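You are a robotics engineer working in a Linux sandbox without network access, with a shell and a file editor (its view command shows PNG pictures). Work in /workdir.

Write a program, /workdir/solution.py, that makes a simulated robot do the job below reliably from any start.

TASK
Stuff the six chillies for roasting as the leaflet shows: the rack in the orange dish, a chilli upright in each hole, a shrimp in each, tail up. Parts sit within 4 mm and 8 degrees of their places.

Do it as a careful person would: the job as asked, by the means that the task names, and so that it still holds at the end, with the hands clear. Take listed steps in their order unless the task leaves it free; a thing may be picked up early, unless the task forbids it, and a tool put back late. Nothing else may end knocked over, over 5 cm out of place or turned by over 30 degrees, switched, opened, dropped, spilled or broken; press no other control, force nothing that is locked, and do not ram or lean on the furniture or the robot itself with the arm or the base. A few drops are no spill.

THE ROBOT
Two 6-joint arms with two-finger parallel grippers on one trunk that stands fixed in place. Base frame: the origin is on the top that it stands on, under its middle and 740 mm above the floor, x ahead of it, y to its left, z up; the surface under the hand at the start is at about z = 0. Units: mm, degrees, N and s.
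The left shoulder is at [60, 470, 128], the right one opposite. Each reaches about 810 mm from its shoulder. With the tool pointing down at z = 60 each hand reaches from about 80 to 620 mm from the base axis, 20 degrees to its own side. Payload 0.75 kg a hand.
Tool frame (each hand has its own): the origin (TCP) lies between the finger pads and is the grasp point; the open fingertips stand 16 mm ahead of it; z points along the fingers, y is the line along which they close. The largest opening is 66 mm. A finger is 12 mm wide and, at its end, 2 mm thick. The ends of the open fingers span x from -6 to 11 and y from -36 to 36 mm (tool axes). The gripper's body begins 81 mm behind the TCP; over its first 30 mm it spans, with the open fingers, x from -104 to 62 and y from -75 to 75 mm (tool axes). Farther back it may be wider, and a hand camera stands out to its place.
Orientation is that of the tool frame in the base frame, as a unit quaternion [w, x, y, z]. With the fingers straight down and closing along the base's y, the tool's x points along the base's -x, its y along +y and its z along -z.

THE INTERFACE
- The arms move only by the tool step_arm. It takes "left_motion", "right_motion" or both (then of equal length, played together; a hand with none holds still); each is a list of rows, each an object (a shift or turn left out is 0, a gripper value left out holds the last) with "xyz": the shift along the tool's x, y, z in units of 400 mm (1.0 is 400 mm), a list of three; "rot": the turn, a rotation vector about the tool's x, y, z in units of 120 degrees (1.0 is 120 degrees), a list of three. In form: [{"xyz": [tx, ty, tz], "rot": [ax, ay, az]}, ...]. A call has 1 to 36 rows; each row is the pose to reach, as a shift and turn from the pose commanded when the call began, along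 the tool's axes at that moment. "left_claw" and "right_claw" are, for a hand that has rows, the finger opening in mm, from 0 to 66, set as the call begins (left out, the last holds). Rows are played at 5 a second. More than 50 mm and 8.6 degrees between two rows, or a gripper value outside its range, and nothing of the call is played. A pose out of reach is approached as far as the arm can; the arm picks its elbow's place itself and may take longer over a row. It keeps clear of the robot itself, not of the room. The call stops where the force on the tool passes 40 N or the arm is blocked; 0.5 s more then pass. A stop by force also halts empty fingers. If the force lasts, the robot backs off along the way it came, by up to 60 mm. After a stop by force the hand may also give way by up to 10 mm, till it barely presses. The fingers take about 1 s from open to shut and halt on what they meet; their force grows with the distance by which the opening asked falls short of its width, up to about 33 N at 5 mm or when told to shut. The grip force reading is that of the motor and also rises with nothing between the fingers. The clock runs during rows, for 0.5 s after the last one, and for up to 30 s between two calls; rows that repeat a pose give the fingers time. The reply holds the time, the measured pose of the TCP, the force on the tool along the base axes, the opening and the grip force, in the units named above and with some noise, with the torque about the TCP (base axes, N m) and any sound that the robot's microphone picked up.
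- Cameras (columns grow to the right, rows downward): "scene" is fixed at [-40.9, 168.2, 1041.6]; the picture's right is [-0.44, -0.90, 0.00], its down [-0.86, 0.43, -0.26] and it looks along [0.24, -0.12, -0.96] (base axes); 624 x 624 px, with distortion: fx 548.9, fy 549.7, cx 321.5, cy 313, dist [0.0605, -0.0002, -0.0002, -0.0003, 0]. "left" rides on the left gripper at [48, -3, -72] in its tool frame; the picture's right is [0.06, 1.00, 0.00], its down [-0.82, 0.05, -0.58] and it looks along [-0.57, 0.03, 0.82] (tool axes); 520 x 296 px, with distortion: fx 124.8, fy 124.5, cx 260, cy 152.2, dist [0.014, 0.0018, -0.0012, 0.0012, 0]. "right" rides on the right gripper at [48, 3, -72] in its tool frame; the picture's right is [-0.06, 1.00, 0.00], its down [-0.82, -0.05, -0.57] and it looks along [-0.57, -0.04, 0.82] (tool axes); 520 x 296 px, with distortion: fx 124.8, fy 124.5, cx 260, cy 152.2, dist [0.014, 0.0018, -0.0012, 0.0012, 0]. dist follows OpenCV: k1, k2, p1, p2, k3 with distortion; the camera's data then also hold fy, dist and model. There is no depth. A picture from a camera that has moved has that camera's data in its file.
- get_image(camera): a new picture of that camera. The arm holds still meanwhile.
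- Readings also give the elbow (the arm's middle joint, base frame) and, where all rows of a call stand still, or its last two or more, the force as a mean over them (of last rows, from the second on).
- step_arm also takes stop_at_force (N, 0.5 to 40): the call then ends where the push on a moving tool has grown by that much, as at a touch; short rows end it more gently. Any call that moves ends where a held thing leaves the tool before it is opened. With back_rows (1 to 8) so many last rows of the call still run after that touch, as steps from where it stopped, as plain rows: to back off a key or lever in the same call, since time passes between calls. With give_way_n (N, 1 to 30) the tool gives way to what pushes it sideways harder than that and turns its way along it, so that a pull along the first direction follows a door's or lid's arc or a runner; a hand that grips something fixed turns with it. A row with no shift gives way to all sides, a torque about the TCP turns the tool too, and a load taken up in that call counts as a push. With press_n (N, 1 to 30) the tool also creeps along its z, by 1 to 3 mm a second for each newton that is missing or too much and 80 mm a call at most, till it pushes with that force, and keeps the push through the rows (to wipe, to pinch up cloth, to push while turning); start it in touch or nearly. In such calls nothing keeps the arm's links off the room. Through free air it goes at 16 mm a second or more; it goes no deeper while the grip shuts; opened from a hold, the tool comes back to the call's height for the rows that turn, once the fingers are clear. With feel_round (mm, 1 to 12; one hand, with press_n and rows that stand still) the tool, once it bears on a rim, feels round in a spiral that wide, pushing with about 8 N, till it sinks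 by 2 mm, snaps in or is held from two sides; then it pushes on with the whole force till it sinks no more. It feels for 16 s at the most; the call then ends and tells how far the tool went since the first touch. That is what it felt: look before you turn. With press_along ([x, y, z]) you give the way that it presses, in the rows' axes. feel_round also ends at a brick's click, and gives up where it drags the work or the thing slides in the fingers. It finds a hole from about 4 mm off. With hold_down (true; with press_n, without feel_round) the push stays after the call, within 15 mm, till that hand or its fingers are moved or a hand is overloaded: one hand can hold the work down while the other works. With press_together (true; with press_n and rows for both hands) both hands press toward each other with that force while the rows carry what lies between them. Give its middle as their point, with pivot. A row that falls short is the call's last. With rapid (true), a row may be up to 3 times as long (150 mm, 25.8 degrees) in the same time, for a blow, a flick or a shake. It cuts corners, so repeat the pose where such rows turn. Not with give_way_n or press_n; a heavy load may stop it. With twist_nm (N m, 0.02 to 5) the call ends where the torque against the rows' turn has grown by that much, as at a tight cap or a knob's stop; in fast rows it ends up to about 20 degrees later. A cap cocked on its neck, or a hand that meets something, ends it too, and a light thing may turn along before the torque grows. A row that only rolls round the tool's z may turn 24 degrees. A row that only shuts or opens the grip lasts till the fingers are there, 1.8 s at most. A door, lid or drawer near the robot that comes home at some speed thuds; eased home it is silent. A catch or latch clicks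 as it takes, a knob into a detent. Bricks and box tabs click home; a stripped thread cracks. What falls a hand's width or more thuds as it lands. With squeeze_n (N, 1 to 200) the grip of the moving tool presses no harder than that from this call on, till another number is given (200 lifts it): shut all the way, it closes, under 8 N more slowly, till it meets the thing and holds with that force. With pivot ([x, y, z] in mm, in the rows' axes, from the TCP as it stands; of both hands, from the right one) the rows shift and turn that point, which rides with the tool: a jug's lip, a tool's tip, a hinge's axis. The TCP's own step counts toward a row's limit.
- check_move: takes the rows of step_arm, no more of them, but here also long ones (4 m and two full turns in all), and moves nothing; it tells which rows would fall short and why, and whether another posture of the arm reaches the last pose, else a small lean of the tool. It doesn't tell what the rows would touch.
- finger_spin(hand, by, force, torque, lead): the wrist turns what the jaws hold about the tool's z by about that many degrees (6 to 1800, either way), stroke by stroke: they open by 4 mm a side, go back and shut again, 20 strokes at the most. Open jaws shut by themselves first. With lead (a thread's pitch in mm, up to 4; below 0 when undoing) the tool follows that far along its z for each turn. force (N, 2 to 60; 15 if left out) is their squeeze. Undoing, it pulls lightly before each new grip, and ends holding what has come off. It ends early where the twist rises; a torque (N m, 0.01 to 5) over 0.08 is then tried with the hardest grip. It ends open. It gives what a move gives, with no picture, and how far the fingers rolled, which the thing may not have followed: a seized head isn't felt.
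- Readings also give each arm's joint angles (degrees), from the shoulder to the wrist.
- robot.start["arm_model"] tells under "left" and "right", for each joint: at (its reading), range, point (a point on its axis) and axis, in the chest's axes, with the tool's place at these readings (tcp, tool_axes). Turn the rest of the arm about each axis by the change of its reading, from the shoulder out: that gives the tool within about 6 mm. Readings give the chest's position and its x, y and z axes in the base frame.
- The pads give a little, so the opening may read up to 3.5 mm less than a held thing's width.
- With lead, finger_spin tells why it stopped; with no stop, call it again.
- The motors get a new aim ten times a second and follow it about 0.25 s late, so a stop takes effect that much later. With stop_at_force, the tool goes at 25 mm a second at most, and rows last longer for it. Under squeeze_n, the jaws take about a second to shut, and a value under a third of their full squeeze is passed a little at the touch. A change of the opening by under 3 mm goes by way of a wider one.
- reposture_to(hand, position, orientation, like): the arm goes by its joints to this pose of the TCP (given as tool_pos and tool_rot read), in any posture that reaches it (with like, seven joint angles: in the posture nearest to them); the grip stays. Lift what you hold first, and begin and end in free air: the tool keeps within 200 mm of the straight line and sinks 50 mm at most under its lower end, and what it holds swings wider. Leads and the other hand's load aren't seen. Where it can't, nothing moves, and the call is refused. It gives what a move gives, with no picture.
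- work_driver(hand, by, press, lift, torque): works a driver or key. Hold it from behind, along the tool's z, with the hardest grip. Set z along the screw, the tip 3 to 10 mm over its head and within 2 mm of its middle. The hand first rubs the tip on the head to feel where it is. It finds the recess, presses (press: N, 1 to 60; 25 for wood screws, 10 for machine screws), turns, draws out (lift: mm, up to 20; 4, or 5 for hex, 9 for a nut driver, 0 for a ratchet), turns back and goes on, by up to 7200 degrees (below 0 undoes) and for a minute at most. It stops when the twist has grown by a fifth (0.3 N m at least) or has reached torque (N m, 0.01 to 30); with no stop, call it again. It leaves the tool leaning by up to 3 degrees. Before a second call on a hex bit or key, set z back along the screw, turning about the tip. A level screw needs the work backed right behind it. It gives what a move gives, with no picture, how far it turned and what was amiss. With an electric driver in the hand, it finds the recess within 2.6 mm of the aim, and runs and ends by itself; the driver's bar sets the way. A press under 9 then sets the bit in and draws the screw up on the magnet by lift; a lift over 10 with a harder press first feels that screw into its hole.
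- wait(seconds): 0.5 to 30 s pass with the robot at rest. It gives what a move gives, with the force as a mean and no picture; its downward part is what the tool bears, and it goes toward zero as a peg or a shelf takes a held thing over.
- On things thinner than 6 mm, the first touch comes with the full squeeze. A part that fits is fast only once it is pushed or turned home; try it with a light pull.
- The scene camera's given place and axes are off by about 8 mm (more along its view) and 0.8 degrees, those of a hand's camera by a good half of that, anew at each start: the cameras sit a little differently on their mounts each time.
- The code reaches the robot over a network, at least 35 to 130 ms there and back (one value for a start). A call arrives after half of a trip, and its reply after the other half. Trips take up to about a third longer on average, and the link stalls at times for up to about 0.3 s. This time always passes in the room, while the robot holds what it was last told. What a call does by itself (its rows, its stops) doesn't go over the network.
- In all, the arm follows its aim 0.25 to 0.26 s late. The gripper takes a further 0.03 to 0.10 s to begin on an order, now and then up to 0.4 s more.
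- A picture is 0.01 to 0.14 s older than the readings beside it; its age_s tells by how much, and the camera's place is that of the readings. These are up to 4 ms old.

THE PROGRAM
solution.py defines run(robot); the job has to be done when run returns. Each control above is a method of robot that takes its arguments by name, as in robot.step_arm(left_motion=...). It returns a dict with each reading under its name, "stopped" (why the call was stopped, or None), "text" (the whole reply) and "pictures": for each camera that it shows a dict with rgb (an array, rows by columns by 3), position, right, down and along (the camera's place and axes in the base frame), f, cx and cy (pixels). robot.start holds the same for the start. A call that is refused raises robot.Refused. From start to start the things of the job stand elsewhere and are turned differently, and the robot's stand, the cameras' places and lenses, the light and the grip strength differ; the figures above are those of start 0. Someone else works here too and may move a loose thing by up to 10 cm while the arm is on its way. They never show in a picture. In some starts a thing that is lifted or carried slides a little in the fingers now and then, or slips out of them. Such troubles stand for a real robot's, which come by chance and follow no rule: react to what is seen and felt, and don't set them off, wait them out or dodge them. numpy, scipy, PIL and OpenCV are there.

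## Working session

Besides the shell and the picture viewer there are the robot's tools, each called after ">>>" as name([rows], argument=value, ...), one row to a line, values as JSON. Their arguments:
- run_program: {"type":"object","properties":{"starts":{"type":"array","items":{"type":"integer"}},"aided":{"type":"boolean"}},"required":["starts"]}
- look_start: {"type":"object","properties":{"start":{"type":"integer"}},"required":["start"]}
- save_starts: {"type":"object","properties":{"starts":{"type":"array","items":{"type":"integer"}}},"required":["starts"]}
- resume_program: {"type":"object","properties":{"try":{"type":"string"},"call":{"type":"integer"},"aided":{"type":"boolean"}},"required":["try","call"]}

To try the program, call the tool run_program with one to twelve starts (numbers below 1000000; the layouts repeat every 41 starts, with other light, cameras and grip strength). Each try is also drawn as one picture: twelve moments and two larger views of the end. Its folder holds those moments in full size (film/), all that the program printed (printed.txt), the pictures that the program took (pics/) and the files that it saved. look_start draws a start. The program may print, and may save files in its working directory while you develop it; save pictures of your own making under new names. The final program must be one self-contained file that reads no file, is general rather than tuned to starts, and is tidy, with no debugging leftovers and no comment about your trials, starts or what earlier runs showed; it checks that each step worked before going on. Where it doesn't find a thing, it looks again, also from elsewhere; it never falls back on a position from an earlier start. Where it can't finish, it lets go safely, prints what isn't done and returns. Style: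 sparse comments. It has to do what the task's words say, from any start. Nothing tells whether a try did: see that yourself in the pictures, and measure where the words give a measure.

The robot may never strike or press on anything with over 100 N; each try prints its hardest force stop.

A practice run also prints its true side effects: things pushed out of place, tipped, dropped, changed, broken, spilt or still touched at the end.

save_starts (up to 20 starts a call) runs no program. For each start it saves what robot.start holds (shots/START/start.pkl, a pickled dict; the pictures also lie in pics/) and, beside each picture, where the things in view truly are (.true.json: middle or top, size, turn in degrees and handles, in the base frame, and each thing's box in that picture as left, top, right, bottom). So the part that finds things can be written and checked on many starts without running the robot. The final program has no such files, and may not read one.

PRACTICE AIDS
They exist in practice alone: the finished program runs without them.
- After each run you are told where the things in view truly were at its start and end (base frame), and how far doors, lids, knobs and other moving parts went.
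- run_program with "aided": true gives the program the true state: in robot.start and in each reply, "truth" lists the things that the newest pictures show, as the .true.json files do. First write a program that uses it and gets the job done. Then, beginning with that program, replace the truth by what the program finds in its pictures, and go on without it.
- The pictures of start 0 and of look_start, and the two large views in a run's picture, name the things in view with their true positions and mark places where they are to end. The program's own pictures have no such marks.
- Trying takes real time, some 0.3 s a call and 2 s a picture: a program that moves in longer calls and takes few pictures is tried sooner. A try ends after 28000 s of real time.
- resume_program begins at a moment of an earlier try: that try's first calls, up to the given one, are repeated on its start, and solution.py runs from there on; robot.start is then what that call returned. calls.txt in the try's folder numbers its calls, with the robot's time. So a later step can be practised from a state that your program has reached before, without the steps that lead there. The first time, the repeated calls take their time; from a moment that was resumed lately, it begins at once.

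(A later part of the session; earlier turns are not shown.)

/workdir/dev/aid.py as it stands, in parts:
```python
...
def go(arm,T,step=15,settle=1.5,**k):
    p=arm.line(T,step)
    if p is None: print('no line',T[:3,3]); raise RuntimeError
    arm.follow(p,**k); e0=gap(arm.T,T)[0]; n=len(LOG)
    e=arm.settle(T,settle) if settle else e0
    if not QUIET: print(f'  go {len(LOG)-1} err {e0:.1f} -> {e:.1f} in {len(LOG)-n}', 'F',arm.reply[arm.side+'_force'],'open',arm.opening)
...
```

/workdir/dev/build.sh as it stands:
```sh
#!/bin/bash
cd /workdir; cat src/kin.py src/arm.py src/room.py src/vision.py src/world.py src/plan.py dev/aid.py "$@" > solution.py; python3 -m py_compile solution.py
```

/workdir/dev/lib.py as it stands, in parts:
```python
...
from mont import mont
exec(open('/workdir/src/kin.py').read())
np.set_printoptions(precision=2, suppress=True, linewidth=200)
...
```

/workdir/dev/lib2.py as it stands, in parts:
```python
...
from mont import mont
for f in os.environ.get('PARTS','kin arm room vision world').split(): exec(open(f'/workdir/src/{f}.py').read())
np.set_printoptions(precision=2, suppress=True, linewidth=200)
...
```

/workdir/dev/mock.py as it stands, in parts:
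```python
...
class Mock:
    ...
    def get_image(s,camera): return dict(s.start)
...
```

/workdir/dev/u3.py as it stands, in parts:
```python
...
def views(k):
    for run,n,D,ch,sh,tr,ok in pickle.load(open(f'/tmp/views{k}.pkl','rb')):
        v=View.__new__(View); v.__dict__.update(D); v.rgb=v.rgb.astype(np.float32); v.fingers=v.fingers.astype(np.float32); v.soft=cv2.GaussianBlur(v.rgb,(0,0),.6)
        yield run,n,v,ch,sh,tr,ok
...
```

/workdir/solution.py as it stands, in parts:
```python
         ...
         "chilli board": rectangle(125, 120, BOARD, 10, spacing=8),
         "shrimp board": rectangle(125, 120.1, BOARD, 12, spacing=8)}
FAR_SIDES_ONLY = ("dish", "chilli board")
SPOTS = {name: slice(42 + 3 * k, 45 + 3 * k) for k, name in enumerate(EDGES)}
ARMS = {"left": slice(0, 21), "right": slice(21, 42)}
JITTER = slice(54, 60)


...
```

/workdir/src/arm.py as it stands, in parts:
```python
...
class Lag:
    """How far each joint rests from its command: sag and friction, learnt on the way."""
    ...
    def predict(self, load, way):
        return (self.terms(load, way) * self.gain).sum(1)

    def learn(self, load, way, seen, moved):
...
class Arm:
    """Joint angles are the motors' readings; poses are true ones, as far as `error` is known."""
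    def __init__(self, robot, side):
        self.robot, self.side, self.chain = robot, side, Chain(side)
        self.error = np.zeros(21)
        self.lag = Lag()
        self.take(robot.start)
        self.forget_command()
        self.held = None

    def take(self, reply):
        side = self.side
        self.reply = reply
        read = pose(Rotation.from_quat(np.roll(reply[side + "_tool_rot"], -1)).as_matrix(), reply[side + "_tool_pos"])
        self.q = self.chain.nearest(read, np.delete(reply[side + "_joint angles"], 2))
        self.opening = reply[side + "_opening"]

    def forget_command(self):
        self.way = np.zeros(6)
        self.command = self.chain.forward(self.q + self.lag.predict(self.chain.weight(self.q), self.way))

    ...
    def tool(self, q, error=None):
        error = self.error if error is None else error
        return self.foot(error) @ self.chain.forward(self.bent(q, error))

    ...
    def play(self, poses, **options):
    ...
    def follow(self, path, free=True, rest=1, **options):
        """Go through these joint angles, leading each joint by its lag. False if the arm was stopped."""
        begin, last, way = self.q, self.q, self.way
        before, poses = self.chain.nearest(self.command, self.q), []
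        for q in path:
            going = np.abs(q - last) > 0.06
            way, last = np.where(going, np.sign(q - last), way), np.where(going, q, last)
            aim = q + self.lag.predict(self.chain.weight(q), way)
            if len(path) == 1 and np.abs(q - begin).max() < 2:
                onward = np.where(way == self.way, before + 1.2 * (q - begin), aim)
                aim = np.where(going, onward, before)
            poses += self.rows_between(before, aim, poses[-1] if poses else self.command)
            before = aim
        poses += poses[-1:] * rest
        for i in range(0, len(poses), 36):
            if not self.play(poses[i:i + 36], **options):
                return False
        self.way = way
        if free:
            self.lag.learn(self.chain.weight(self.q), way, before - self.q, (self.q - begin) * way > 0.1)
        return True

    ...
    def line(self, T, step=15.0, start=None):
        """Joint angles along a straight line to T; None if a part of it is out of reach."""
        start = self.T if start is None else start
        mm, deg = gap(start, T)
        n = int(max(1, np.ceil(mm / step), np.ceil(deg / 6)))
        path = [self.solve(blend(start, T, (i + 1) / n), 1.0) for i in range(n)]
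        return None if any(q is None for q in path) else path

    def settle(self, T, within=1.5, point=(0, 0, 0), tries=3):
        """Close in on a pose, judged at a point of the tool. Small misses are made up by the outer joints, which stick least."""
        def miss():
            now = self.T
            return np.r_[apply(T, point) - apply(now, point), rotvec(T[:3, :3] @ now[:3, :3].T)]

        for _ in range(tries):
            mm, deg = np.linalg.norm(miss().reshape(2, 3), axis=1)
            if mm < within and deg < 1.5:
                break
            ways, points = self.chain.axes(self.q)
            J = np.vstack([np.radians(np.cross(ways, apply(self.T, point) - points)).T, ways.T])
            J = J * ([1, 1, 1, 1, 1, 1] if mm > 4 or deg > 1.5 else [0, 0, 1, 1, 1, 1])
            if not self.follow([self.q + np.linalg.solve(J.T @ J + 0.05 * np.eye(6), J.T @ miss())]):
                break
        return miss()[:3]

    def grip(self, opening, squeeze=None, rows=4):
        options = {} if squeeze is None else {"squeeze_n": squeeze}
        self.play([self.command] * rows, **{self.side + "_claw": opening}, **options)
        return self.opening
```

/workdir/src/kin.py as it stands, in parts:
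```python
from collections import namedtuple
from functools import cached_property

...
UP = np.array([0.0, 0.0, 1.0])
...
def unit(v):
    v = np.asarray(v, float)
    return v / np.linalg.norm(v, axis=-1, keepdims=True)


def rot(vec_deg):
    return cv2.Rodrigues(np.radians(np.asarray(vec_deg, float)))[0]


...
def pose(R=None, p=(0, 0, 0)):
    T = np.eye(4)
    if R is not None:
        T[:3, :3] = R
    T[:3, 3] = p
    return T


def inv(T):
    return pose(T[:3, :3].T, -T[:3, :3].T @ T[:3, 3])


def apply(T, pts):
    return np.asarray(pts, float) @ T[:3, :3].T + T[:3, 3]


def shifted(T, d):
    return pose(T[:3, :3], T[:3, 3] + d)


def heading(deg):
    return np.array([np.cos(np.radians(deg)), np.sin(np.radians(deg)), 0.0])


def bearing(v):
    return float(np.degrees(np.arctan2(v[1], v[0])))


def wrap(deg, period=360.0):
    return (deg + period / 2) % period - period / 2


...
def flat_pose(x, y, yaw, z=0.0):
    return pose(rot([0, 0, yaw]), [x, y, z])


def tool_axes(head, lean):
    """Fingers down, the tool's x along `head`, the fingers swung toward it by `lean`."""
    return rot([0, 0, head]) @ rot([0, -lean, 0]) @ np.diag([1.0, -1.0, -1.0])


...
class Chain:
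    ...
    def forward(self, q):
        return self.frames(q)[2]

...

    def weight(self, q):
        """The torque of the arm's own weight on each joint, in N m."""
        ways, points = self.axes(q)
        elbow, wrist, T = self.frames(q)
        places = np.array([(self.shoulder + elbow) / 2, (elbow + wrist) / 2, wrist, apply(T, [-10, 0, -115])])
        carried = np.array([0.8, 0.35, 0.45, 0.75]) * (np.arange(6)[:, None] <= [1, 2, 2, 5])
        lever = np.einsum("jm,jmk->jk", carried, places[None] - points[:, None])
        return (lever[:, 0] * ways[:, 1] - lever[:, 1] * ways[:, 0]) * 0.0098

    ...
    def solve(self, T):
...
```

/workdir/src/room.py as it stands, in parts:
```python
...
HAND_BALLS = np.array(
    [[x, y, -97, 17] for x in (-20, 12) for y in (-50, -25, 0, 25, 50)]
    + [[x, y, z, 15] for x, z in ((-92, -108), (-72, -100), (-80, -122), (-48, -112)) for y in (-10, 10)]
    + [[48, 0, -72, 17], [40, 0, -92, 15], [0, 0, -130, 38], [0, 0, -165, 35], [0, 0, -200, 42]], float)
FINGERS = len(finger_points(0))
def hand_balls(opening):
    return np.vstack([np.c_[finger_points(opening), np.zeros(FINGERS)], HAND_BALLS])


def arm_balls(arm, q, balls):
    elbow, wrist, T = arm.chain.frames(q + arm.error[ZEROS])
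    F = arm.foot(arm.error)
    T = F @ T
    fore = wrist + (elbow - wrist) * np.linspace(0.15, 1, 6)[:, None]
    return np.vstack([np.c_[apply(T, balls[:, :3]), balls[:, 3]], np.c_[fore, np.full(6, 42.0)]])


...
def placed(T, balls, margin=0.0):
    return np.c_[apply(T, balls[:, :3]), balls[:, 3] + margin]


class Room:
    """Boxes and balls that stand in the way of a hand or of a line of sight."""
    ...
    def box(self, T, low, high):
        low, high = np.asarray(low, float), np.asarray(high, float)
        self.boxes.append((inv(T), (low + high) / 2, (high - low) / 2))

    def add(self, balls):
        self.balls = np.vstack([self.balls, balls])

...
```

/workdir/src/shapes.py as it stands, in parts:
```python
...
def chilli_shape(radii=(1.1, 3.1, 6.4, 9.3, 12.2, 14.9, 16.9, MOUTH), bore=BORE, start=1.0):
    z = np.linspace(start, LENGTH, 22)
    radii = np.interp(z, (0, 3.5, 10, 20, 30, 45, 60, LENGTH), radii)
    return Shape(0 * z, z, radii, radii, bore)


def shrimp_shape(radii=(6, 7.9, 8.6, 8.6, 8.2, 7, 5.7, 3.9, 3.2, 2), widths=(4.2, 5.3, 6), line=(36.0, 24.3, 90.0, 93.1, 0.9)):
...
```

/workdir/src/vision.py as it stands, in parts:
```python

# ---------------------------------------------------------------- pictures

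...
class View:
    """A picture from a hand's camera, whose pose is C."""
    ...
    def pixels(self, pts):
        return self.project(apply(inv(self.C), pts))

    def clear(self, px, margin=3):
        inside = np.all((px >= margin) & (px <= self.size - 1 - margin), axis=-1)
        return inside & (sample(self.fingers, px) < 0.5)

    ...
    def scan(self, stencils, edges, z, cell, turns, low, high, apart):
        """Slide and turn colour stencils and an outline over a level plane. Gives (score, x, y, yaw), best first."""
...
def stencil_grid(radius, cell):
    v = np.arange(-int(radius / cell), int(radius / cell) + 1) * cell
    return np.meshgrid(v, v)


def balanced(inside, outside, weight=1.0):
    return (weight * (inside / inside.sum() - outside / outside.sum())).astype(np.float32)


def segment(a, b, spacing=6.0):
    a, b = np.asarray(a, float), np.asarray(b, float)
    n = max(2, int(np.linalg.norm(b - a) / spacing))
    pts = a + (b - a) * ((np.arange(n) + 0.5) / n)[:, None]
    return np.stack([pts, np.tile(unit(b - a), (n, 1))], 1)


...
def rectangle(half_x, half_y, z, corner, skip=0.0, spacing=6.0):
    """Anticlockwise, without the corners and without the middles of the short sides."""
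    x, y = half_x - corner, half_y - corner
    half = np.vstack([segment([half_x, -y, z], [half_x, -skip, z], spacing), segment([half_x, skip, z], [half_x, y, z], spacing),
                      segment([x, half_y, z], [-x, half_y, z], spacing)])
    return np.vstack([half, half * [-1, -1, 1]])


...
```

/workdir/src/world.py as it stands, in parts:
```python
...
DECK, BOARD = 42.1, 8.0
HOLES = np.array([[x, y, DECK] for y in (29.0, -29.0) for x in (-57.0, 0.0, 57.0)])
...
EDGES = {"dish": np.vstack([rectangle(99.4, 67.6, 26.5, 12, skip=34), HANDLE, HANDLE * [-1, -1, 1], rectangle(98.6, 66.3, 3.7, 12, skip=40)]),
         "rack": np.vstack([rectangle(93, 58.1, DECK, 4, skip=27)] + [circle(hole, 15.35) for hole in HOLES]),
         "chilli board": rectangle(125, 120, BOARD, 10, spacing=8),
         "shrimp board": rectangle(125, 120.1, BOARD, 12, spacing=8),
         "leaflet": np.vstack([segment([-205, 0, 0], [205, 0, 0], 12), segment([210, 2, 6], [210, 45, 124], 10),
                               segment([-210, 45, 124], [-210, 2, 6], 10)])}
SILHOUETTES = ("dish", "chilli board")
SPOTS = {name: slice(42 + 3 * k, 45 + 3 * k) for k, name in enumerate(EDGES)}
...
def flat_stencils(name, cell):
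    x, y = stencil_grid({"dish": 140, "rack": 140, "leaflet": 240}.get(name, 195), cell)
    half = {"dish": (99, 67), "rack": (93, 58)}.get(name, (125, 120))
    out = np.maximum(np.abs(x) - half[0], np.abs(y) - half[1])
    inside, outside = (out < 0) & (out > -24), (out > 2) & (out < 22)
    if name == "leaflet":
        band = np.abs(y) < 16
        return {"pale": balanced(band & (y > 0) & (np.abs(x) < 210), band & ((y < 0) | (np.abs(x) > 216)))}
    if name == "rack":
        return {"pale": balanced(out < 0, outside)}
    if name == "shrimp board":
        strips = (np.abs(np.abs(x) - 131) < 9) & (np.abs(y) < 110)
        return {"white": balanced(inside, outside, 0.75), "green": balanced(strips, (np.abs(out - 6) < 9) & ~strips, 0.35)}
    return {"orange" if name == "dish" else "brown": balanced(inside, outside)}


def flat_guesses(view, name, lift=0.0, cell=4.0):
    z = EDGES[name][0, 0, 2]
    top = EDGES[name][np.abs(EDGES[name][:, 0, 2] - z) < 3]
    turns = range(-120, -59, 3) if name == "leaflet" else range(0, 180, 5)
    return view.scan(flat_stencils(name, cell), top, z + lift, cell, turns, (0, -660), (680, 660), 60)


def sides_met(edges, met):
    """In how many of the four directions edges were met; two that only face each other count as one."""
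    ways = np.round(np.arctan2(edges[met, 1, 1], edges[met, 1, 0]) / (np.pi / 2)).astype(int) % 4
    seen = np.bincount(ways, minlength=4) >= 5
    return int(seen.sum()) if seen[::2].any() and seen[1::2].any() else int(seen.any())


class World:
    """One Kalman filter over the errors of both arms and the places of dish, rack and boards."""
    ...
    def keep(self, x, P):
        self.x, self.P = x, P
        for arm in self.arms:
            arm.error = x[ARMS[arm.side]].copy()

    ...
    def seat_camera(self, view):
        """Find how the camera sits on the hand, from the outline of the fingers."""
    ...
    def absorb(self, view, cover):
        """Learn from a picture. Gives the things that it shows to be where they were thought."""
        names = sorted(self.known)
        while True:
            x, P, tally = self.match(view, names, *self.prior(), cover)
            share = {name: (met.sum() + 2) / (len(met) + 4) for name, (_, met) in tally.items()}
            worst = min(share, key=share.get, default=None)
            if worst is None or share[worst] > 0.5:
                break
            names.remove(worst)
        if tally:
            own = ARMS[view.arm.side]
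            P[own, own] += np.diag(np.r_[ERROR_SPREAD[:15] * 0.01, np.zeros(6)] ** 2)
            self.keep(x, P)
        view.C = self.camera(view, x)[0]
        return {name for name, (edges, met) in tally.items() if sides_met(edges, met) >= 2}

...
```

View /workdir/v/a.png

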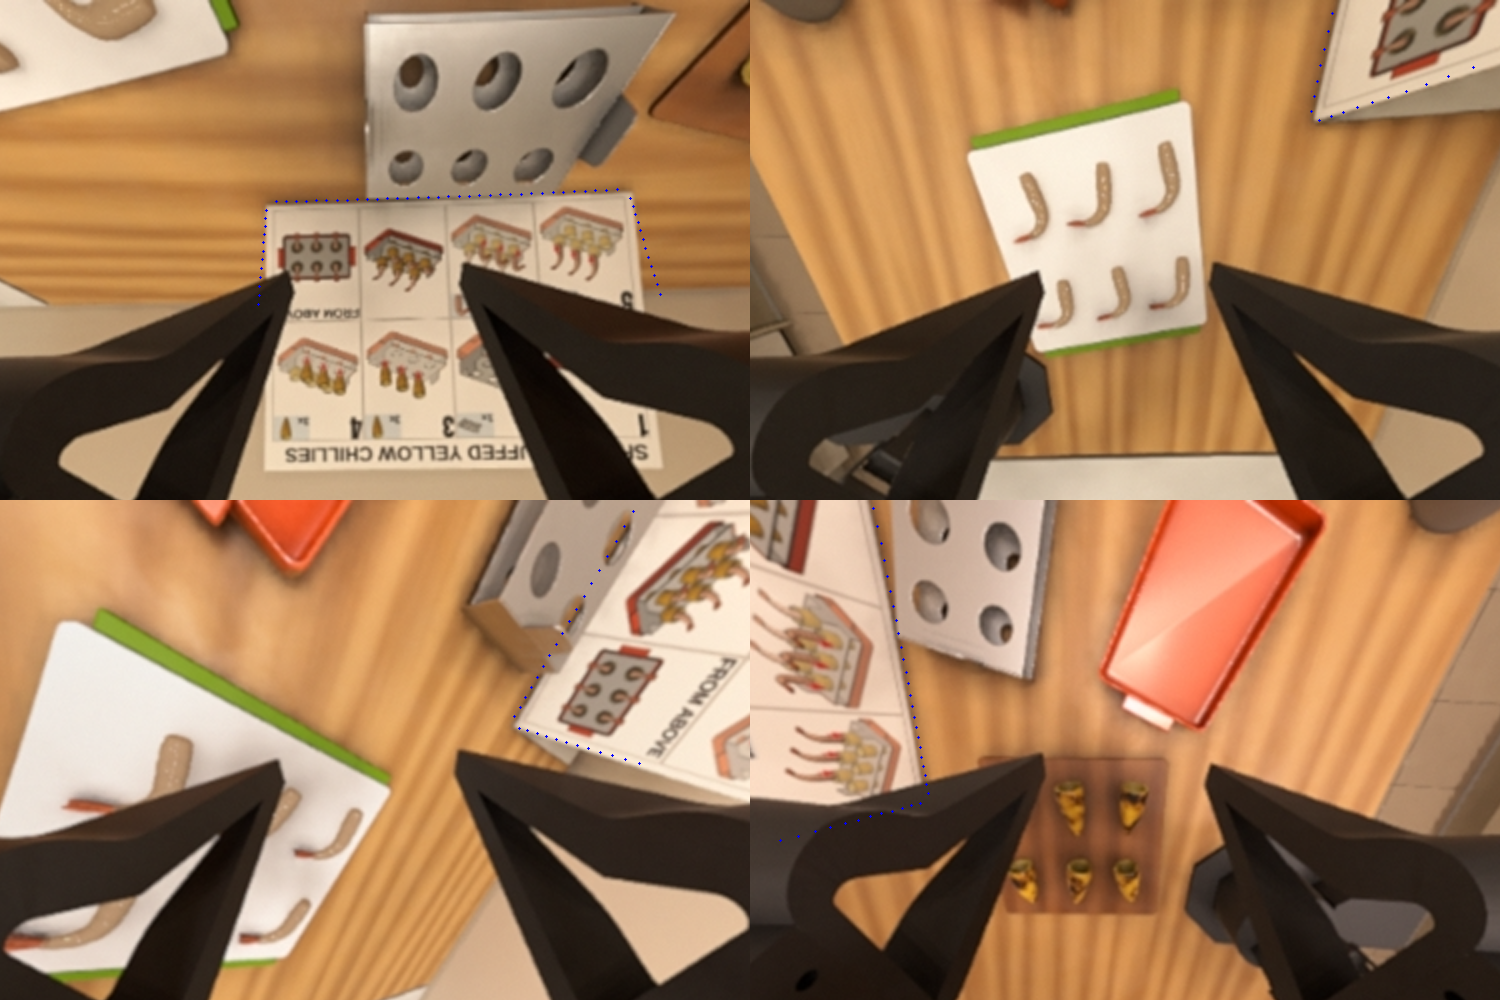

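```bash
cd /workdir; df -h /workdir /tmp | tail -2; cp -r src /tmp/src_old; python3 - <<'E'
def edit(p,*pairs):
    p='/workdir/src/'+p; s=open(p).read()
    for a,b in pairs:
        assert s.count(a)==1,(p,a,s.count(a)); s=s.replace(a,b)
    open(p,'w').write(s)
edit('kin.py',
('''    def weight(self, q):
        """The torque of the arm's own weight on each joint, in N m."""''','''    def weight(self, q, load=0.0):
        """The torque on each joint, in N m, of the arm's own weight and of a load in kg."""'''),
("apply(T, [-10, 0, -115])])","apply(T, [-10, 0, -115]), apply(T, [4, 0, 15])])"),
("np.array([0.8, 0.35, 0.45, 0.75]) * (np.arange(6)[:, None] <= [1, 2, 2, 5])","np.array([0.8, 0.35, 0.45, 0.75, load]) * (np.arange(6)[:, None] <= [1, 2, 2, 5, 5])"))
edit('arm.py',
('''        self.lag = Lag()
        self.take(robot.start)
        self.forget_command()
        self.held = None
''','''        self.lag = Lag()
        self.held, self.load = None, 0.0
        self.take(robot.start)
        self.forget_command()
'''),
("self.lag.predict(self.chain.weight(self.q), self.way))","self.lag.predict(self.chain.weight(self.q, self.load), self.way))"),
("aim = q + self.lag.predict(self.chain.weight(q), way)","aim = q + self.lag.predict(self.chain.weight(q, self.load), way)"),
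("self.lag.learn(self.chain.weight(self.q), way,","self.lag.learn(self.chain.weight(self.q, self.load), way,"),
('''        """Close in on a pose, judged at a point of the tool. Small misses are made up by the outer joints, which stick least."""''',
'''        """Close in on a pose, judged at a point of the tool. The outer joints, which stick least, make up small misses."""'''),
('''J.T @ miss())]):
                break
        return miss()[:3]
''','''J.T @ miss())]):
                return False
        return True
'''),
('''    def grip(self, opening, squeeze=None, rows=4):
        options = {} if squeeze is None else {"squeeze_n": squeeze}
        self.play([self.command] * rows, **{self.side + "_claw": opening}, **options)
        return self.opening
''','''    def grip(self, opening, squeeze=200, rows=4):
        self.play([self.command] * rows, squeeze_n=squeeze, **{self.side + "_claw": opening})
        return self.opening
'''))
edit('world.py',
('''rectangle(125, 120.1, BOARD, 12, spacing=8),
         "leaflet": np.vstack([segment([-205, 0, 0], [205, 0, 0], 12), segment([210, 2, 6], [210, 45, 124], 10),
                               segment([-210, 45, 124], [-210, 2, 6], 10)])}
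''','''rectangle(125, 120.1, BOARD, 12, spacing=8)}
BOXES = {"dish": [([-100, -68, 0], [100, 68, 26.5]), ([-115, -31, 20], [115, 31, 26.5])],
         "rack": [([-93, -58, 0], [93, 58, DECK]), ([-95, -22, 0], [-91, 22, 70]), ([91, -22, 0], [95, 22, 70])],
         "chilli board": [([-125, -120, 0], [125, 120, BOARD])],
         "shrimp board": [([-137, -120, 0], [137, 120, BOARD])]}
'''),
('''{"dish": 140, "rack": 140, "leaflet": 240}.get(name, 195)''','''195 if "board" in name else 140'''),
('''    if name == "leaflet":
        band = np.abs(y) < 16
        return {"pale": balanced(band & (y > 0) & (np.abs(x) < 210), band & ((y < 0) | (np.abs(x) > 216)))}
''',''),
('''    turns = range(-120, -59, 3) if name == "leaflet" else range(0, 180, 5)
    return view.scan(flat_stencils(name, cell), top, z + lift, cell, turns, (0, -660), (680, 660), 60)
''','''    return view.scan(flat_stencils(name, cell), top, z + lift, cell, range(0, 180, 5), (0, -660), (680, 660), 60)


def leaflet_guesses(view, behind, cell=4.0):
    """Where the leaflet's front meets the top."""
    x, y = stencil_grid(240, cell)
    band = np.abs(y) < 16
    stencils = {"pale": balanced(band & (y > 0) & (np.abs(x) < 210), band & ((y < 0) | (np.abs(x) > 216)))}
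    hits = view.scan(stencils, segment([-205, 0, 0], [205, 0, 0], 12), 0.0, cell, range(-120, -59, 3), (behind - 60, -660), (760, 660), 60)
    return [hit for hit in hits if hit[1] > behind]
'''),
('''        """Learn from a picture. Gives the things that it shows to be where they were thought."""
        names = sorted(self.known)
''','''        """Learn from a picture. Gives the things that it shows where they were thought, and those that it misses there."""
        names, missed = sorted(self.known), set()
'''),
('''            names.remove(worst)
''','''            names.remove(worst)
            if len(tally[worst][1]) > 40:
                missed.add(worst)
'''),
("if sides_met(edges, met) >= 2}","if sides_met(edges, met) >= 2}, missed"))
E
cat > src/food.py <<'E'


# ------------------------------------------------------------------- parts

FLOOR = 4.0

# A way to grip: where on the part, how far in from the fingertips, the openings, the squeeze, and how high it is let go.
Hold = namedtuple("Hold", "frame depth opening release squeeze drop")


class Rack:
    name, colour, bar, width, mass = "rack", None, 0.6, (22, 36), 0.35
    top = Hold(pose(None, [0, 0, DECK]), 12, 48, 42, 200, 0)
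    balls = np.array([[x, y, z, 4] for x in np.linspace(-90, 90, 7) for y in (-55, 0, 55) for z in (4, 38)], float)

    @staticmethod
    def outline(eye):
        return EDGES["rack"], np.zeros(len(EDGES["rack"]), bool)


class Food:
    mass = 0.02

    def __init__(self):
        self.balls, self.outline, self.board = self.shape.balls, self.shape.outline, self.name + " board"

    def seat(self, hole):
        """Its place in the rack's frame, with its x pointing outward."""
        x, y, _ = HOLES[hole]
        return flat_pose(x, y, 90 * np.sign(y), self.level)

    def lying(self, x, y, yaw, rest, ground):
        turn, height = self.rests[rest]
        R = rot([0, 0, yaw]) @ rot(turn)
        return pose(R, [x, y, ground + height] - R @ self.middle)

    def centre(self, T):
        return apply(T, self.middle)

    def guesses(self, view, ground, cell=2.0):
        """Where such things seem to lie, as (score, x, y, yaw, rest), best first."""
        found, (x, y) = [], stencil_grid(56, cell)
        low, high = view.C[:2, 3] - 300, view.C[:2, 3] + 300
        for rest in range(len(self.rests)):
            T = self.lying(0, 0, 0, rest, 0)
            centres = apply(T, self.shape.centres)
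            out = np.hypot(x[..., None] - centres[:, 0], y[..., None] - centres[:, 1]) - self.shape.radii
            stencils = self.stencils(out.min(axis=2) < 0, np.abs(out.min(axis=2) - 6) < 4, out.argmin(axis=2))
            edges = self.outline(apply(inv(T), 400 * UP))[0] @ T[:3, :3].T + [T[:3, 3], [0, 0, 0]]
            hits = view.scan(stencils, edges, ground + self.rests[rest][1], cell, range(0, 360, 10), low, high, 30)
            found += [(*hit, rest) for hit in hits if hit[0] > 0.3]
        return sorted(found, reverse=True)[:12]


class Chilli(Food):
    """Its frame has the tip for its origin and z toward the mouth."""
    name, shape, colour, bar, width = "chilli", chilli_shape(), "yellow", 0.62, (27, 38)
    middle, rests, level, turns = (0, 0, 44), [([0, 81, 0], 14.3)], 0.0, (0, 180)
    side, leans = Hold(pose(None, [0, 0, 60]), 7, 52, 43, 15, 3), (20, 25, 30, 35, 40, 45)
    top = Hold(pose(None, [0, 0, 62]), 5, 46, 43, 12, 1.5)

    @staticmethod
    def stencils(inside, outside, ring):
        return {"yellow": balanced(inside, outside)}


class Shrimp(Food):
    """Its frame has the head's end for its origin, z along the straight part and x toward the tail."""
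    name, shape, colour, bar, width = "shrimp", shrimp_shape(), None, 0.8, (10, 21)
    middle, rests, level, turns = (18, 0, 32), [([-92, 0, 0], 8.3), ([92, 0, 0], 8.3)], 33.5, (0,)
    side, leans = Hold(pose(rot([0, 6, 0]), [0, 0, 37]), 3, 36, 28, 12, 9), (25, 30, 35, 40, 45)
    top = Hold(pose(None, [5, 0, 50]), 6, 32, 30, 15, 3)

    @staticmethod
    def stencils(inside, outside, ring):
        body, tail = inside & (ring <= 25), inside & (ring > 25)
        return {"flesh": balanced(body, outside, 0.65), "red": balanced(tail, body, 0.35)}


RACK, CHILLI, SHRIMP = Rack(), Chilli(), Shrimp()


class Part:
    """Its pose is kept against what carries it: a board, the rack, a hand or the top itself."""

    def __init__(self, kind, carrier, T):
        self.kind, self.hole = kind, None
        self.put(T, carrier)

    def put(self, T, carrier=None):
        self.carrier = carrier or self.carrier
        self.local = inv(self.carrier()) @ T

    @property
    def T(self):
        return self.carrier() @ self.local

    @property
    def centre(self):
        return self.kind.centre(self.T)
E
cat > src/plan.py <<'E'


# ---------------------------------------------------------------- planning

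def pad(depth):
    """The middle of the finger pads, this far from their tips, in the tool's frame."""
    return np.array([4.4 - 0.085 * depth, 0, 16 - depth])


def tool_at(axes, point, depth):
    return pose(axes, point - axes @ pad(depth))


def side_grips(food, T, leans):
    """Poses of the tool, in a lying part's frame, with the fingers leaning toward its lower end."""
    H = T @ food.side.frame
    return {(way, lean): inv(T) @ tool_at(tool_axes(bearing(-way * H[:3, 2]), way * lean), H[:3, 3], food.side.depth)
            for way in (1, -1) for lean in leans}


def top_grips(kind, leans, heads=(0, 180)):
    """Poses of the tool, in a standing part's frame."""
    return {(head, lean): tool_at(tool_axes(head, lean), kind.top.frame[:3, 3], kind.top.depth) for head in heads for lean in leans}


def backed(T, mm):
    return shifted(T, -mm * T[:3, 2])


def clearance(arm, room, q, balls):
    return room.gaps(arm_balls(arm, q, balls)).min()


def strain(q):
    """Zero in easy postures, growing toward a straight wrist, a straight elbow and the joints' ends."""
    near = [35 - q[4], q[4] - 108, 45 - q[2], abs(q[3]) - 120, abs(q[5]) - 150]
    return float((np.maximum(near, 0) ** 2).sum() / 60)


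def ease(arm, room, poses, opening):
    """How well the arm takes the worst of these poses: zero at best, minus infinity where it can't."""
    worst, balls, last = 0.0, hand_balls(opening), None
    for T in poses:
        q = arm.solve(T)
        if q is None or (last is not None and np.abs(q - last).max() > 50):
            return -np.inf
        gaps = room.gaps(arm_balls(arm, q, balls))
        fingers, body = gaps[:FINGERS].min(), gaps[FINGERS:].min()
        if fingers < 1 or body < 4:
            return -np.inf
        worst, last = min(worst, 2 * min(fingers - 5, 0) + min(body - 15, 0) - strain(q)), q
    return worst


def route_is_clear(arm, room, route, balls):
    """Away from its ends a route needs more room than the ends themselves have."""
    ends = [(arm.chain.forward(q)[:3, 3], clearance(arm, room, q, balls) - 2) for q in (route[0], route[-1])]
    for a, b in zip(route, route[1:]):
        n = int(np.ceil(np.abs(b - a) @ [9, 9, 8, 4, 4, 2] / 25))
        for i in range(n):
            q = a + (b - a) * (i + 0.5) / n
            here = arm.chain.forward(q)[:3, 3]
            if clearance(arm, room, q, balls) < min(20, *(free + 0.2 * np.linalg.norm(here - end) for end, free in ends)):
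                return False
    return True


def find_route(arm, room, goal, balls):
    """Joint angles to pass on the way to `goal`; None if no way is clear."""
    def raised(q, by):
        higher = arm.solve(shifted(arm.tool(q), by * UP), 2.0)
        return q if higher is None else higher

    start = arm.q
    routes = [[start, goal]]
    for by in (30, 70, 120):
        a, b = raised(start, by), raised(goal, by)
        routes += [[start, raised((start + goal) / 2, by), goal], [start, a, b, goal], [start, a, raised((a + b) / 2, by), b, goal]]
    rng = np.random.default_rng(0)
    for _ in range(60):
        a, b = raised(start, rng.uniform(0, 90)), raised(goal, rng.uniform(0, 90))
        via = (a + b) / 2 + rng.normal([0, -15, 0, 0, 10, 0], [15, 12, 15, 20, 15, 20])
        routes.append([start, a, np.clip(via, [-170, -95, 25, -170, 20, -170], [170, 60, 150, 170, 120, 170]), b, goal])
    return next((route[1:] for route in routes if route_is_clear(arm, room, route, balls)), None)


def gaze(arm, room, balls, target, distance, head, toward=0.0, slant=0.0):
    """Joint angles that put `target` in the clear part of the picture, as near to the wish as the arm allows."""
    away = unit((target - arm.chain.shoulder) * [1, 1, 0])
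    wish = np.tan(np.radians(slant)) * heading(toward) - UP
    options = [(2 * abs(out) + 2 * abs(1 - scale) + abs(turn) / 60, out, scale, turn)
               for out in (0, 0.2, -0.2, 0.4, -0.4, 0.7, 1.0) for scale in (1, 0.85, 1.15, 0.7, 1.4) for turn in (0, 30, -30, 60, -60, 180)]
    for _, out, scale, turn in sorted(options):
        z = unit(wish + out * away)
        y = unit(np.cross(z, heading(head + turn)))
        R = np.c_[np.cross(y, z), y, z]
        q = arm.solve(pose(R, target - scale * distance * z - R @ [56, 0, -72]), 8.0)
        if q is not None and strain(q) < 3 and clearance(arm, room, q, balls) > 25:
            return q
    return None
E
cat > src/bench.py <<'E'


# ------------------------------------------------------------------- bench

# Views for the left arm, mirrored for the right: target, distance, the tool's heading, and the way and angle of the slant.
TOUR = [((260, 290), 370, 180, 0, 0), ((230, 30), 320, 180, -90, 12), ((400, 20), 290, 180, 0, 20), ((280, 130), 330, -90, -90, 15),
        ((280, 300), 290, 90, 0, 20), ((290, 40), 250, 135, -60, 30), ((270, 290), 270, -135, -90, 25), ((300, 0), 230, -120, -30, 25)]
FLATS = ("shrimp board", "dish", "rack", "chilli board")
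OPEN = 66


class Setback(Exception):
    """A step went wrong; it may be tried again."""


class Bench:
    """What is known of the things on the top, and the ways to move among them and look at them."""

    def __init__(self, robot):
        self.robot = robot
        self.arms = [Arm(robot, "right"), Arm(robot, "left")]
        self.world = World(self.arms)
        self.parts, self.parked, self.doubted = [], set(), set()
        self.leaflet, self.leaflet_score = flat_pose(460, 0, -90), 0.55
        self.charted = False

    def carrier(self, name):
        return partial(self.world.spot, name) if name else pose

    def lying(self, food):
        return [part for part in self.parts if part.kind is food and part.hole is None and all(part is not arm.held for arm in self.arms)]

    def standing(self, food, hole):
        return next((part for part in self.parts if part.kind is food and part.hole == hole), None)

    def count(self, food):
        return sum(part.kind is food for part in self.parts)

    def nearer_arm(self, point):
        return min(self.arms, key=lambda arm: np.linalg.norm(arm.chain.shoulder - point))

    def room(self, mover, skip=()):
        room = Room()
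        room.box(pose(), [-55, -55, 0], [55, 55, 1100])
        room.box(self.leaflet @ pose(rot([-20, 0, 0])), [-350, -8, -50], [350, 200, 290])
        for arm in self.arms:
            room.box(pose(None, arm.chain.shoulder * [1, 1, 0]), [-105, -105, 0], [105, 105, 75])
            if arm is not mover:
                room.add(arm_balls(arm, arm.q, np.vstack([HAND_BALLS, [[0, 0, -35, 55]]])))
        frames = [(name, self.world.spot(name)) for name in self.world.known if name not in skip]
        for part in self.parts:
            if part.kind is RACK and part not in skip:
                frames.append(("rack", part.T))
            elif part not in skip:
                room.add(placed(part.T, part.kind.balls))
        for name, T in frames:
            for low, high in BOXES[name]:
                room.box(T, low, high)
        return room

    def free_space(self, arm, skip=()):
        """The room to keep clear of; while things are unaccounted for, it takes in all that may stand on the top."""
        room = self.room(arm, (arm.held, *skip))
        if not self.charted:
            room.box(pose(), [100, -600, 0], [520, 600, 110 if any(part.hole is not None for part in self.parts) else 80])
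        return room

    @staticmethod
    def balls(arm):
        hand = hand_balls(arm.opening)
        return hand if arm.held is None else np.vstack([hand, placed(arm.held.local, arm.held.kind.balls)])

    # Moving

    def check(self, arm, went):
        part = arm.held
        if part is not None and not part.kind.width[0] < arm.opening < part.kind.width[1]:
            self.parts.remove(part)
            arm.held, arm.load = None, 0.0
            raise Setback(f"the {part.kind.name} left the fingers")
        if not went:
            raise Setback(f"the {arm.side} arm was stopped: {arm.reply['stopped']}")

    def travel(self, arm, q):
        route = None if q is None else find_route(arm, self.free_space(arm), q, self.balls(arm))
        if route is None:
            raise Setback(f"the {arm.side} arm has no clear way")
        self.parked.discard(arm)
        self.check(arm, arm.follow(route, rest=2))

    def reach(self, arm, T, step=12.0, within=None, point=(0, 0, 0), **options):
        path = arm.line(T, step)
        if path is None:
            raise Setback(f"the {arm.side} arm doesn't reach")
        self.check(arm, arm.follow(path, **options))
        if within:
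            self.check(arm, arm.settle(T, within, point))

    def park(self, arm):
        if arm not in self.parked:
            self.travel(arm, arm.solve(pose(tool_axes(180, 0), [300, arm.chain.shoulder[1], 220])))
            self.parked.add(arm)

    def make_way(self, arm):
        for other in self.arms:
            if other is not arm:
                self.park(other)

    def open_wide(self, arm):
        if arm.held is None and arm.opening < OPEN - 3:
            arm.grip(OPEN, rows=2)

    # Looking

    def look(self, arm):
        view = View(arm, self.robot.get_image(camera=arm.side)["pictures"][arm.side])
        if not self.charted and arm.opening > OPEN - 3:
            self.world.seat_camera(view)
        view.shown, missed = self.world.absorb(view, lambda name: self.room(arm, [name]))
        self.doubted = (self.doubted | missed) - view.shown
        return view

    def glance(self, arm, target, distance, head, toward=0.0, slant=0.0):
        self.make_way(arm)
        self.open_wide(arm)
        q = gaze(arm, self.free_space(arm), self.balls(arm), np.asarray(target, float), distance, head, toward, slant)
        if q is None:
            return None
        self.travel(arm, q)
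        return self.look(arm)

    def tour(self, arm, shift=0.0):
        side = np.sign(arm.chain.shoulder[1])
        for (x, y), distance, head, toward, slant in TOUR:
            view = self.glance(arm, (x - shift / 2, side * (y + shift), 0), distance, side * head, side * toward, slant)
            if view is not None:
                yield view

    def admit(self, view, name):
        """Look for a flat thing in a picture. Of its two like ways round, it gets the one nearer to what it had."""
        before = self.world.x[SPOTS[name]][2]
        guesses = [guess[1:] for guess in flat_guesses(view, name, self.world.height[name])[:3] if guess[0] > 0.36]
        if name == "rack" and self.world.height[name] and "dish" in self.world.known:
            guesses.append(self.world.x[SPOTS["dish"]])
        guesses = [(x, y, before + wrap(yaw - before, 180)) for x, y, yaw in guesses]
        found = self.world.admit(view, name, guesses, lambda name: self.room(view.arm, [name]))
        if found:
            self.doubted.discard(name)
        return found

    def survey(self):
        """Find the flat things, and from them how each arm differs from its readings."""
        world = self.world
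        for arm in self.arms:
            before = world.x.copy(), world.P.copy(), set(world.known)
            for shift in (0, 50, -50):
                agreed = 0
                for view in self.tour(arm, shift):
                    agreed += len(view.shown) >= min(2, len(world.known)) > 0
                    for name in FLATS:
                        if name not in world.known and (world.known or name == FLATS[0] or shift):
                            self.admit(view, name)
                    if "rack" in world.known:
                        for score, *place in leaflet_guesses(view, world.x[SPOTS["rack"]][0] + 50):
                            if score > self.leaflet_score:
                                self.leaflet, self.leaflet_score = flat_pose(*place), score
                if agreed >= 5:
                    break
                world.keep(before[0].copy(), before[1].copy())
                world.known = set(before[2])
            else:
                raise Setback(f"the {arm.side} hand's pictures don't agree with each other")
        self.doubted.clear()
        self.locate(*(name for name in FLATS if name not in world.known))
        self.charted = True

    def locate(self, *names):
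        """Find these flat things anew: first near where they were, then anywhere."""
        world, charted = self.world, self.charted
        missing = [name for name in FLATS if name in names]
        world.known -= set(missing)
        self.charted = False
        holders = [arm for arm in self.arms if arm.held is not None]
        try:
            while missing:
                last = world.spot(missing[0])[:3, 3]
                arms = holders or sorted(self.arms, key=lambda arm: arm is not self.nearer_arm(last))
                near = (self.glance(arms[0], last, 300, head) for head in (180, 130, -130) if last.any())
                for view in chain(filter(None, near), *(self.tour(arm, shift) for shift in (0, 60) for arm in arms)):
                    missing = [name for name in missing if not self.admit(view, name)]
                    if not missing:
                        return
                raise Setback("not found: " + ", ".join(missing))
        finally:
            self.charted = charted

    def confirm(self, arm, *names):
        """Make sure that these flat things stand where they were thought."""
        unsure = [name for name in names if name in self.doubted or name not in self.world.known]
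        if unsure and all(name in self.world.known for name in unsure):
            view = self.glance(arm, self.world.spot(unsure[0])[:3, 3], 240, 180)
            unsure = [name for name in unsure if view is None or name not in view.shown]
        if unsure:
            self.locate(*(["dish", "rack"] if self.world.height["rack"] and {"dish", "rack"} & set(unsure) else []), *unsure)

    def ground(self, x, y):
        """What a thing at this spot lies on, and how high that is."""
        for name, height in (("rack", DECK), ("dish", FLOOR), ("chilli board", BOARD), ("shrimp board", BOARD)):
            T = self.world.spot(name)
            if name in self.world.known and np.all(np.abs(apply(inv(T), [x, y, 0])[:2]) < BOXES[name][0][1][:2]):
                return name, T[2, 3] + height
        return None, 0.0

    def measure(self, kind, guess, pivot, spread, views, skip):
        hides = self.room(views[0].arm, skip).hides
        return fit(kind.outline, guess, pivot, spread, [(view, hides) for view in views], kind.colour)

    def measure_lying(self, food, T, view, skip, wide=1.0):
        return self.measure(food, T, pose(None, food.centre(T)), [1, 1, 5 * wide, 3.5 * wide, 3.5 * wide, 0.7], [view], skip)

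    def in_full_view(self, view, food, T, skip, within):
        eye, pts = view.C[:3, 3], apply(T, food.shape.centres)
        distance = np.linalg.norm(eye - food.centre(T))
        seen = view.clear(view.pixels(pts), 6) & ~self.room(view.arm, skip).hides(eye, pts)
        return seen.mean() > 0.8 and distance < within and eye[2] - food.centre(T)[2] > 0.6 * distance

    def review(self, view, food, wanted=None):
        """Bring the list of lying parts up to date with a picture."""
        for part in self.lying(food):
            if part is wanted or self.in_full_view(view, food, part.T, [part], 240):
                found = self.measure_lying(food, part.T, view, [part])
                if found.quality > food.bar and found.count > 20:
                    part.put(found.T)
                else:
                    self.parts.remove(part)
        for level in (0.7 * BOARD, FLOOR + DECK):
            for _, x, y, yaw, rest in food.guesses(view, level) if self.count(food) < 6 else []:
                name, ground = self.ground(x, y)
                T = food.lying(x, y, yaw, rest, ground)
                if abs(ground - level) < 10 and self.count(food) < 6 and self.is_new(food, T) and self.in_full_view(view, food, T, [], 330):
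                    tries = [self.measure_lying(food, food.lying(x, y, yaw + turn, rest, ground), view, [], 1.6) for turn in food.turns]
                    found = max(tries, key=lambda found: found.quality)
                    if found.quality > food.bar and self.is_new(food, found.T):
                        self.parts.append(Part(food, self.carrier(name), found.T))

    def is_new(self, food, T):
        room = Room()
        for part in self.parts:
            room.add(placed(part.T, part.kind.balls))
        return np.median(room.gaps(placed(shifted(T, 0 * UP), food.balls * [1, 1, 1, 0]))) > 2

    def search(self, food):
        """Look till all six are accounted for: on their board, round the dish, and then everywhere."""
        board, dish = self.world.spot(food.board), self.world.spot("dish")
        spots = [apply(board, [x, y, 0]) for x, y in ((0, 0), (60, 50), (-60, -50), (-60, 50), (60, -50))]
        spots += [(board[:3, 3] + dish[:3, 3]) / 2] + [apply(dish, [x, y, 0]) for x, y in ((0, 0), (0, 110), (0, -110), (140, 0), (-140, 0))]
        spots += sorted((np.array([x, y, 0.0]) for x in (150, 290, 430) for y in range(-560, 561, 160)),
                        key=lambda spot: np.linalg.norm(spot - board[:3, 3]))
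        for k, spot in enumerate(spots):
            if self.count(food) == 6:
                return
            view = self.glance(self.nearer_arm(spot + 0.3 * board[:3, 3]), spot, 210, 180 + 40 * (k % 3 - 1))
            if view is not None:
                self.review(view, food)
E
python3 - <<'E'
p='/workdir/src/kin.py'; s=open(p).read()
s=s.replace("from functools import cached_property","from functools import cached_property, partial\nfrom itertools import chain")
open(p,'w').write(s)
E
```

```text
/dev/vda        252G  2.4G   79G   3% /
/dev/vda        252G  2.4G   79G   3% /
```

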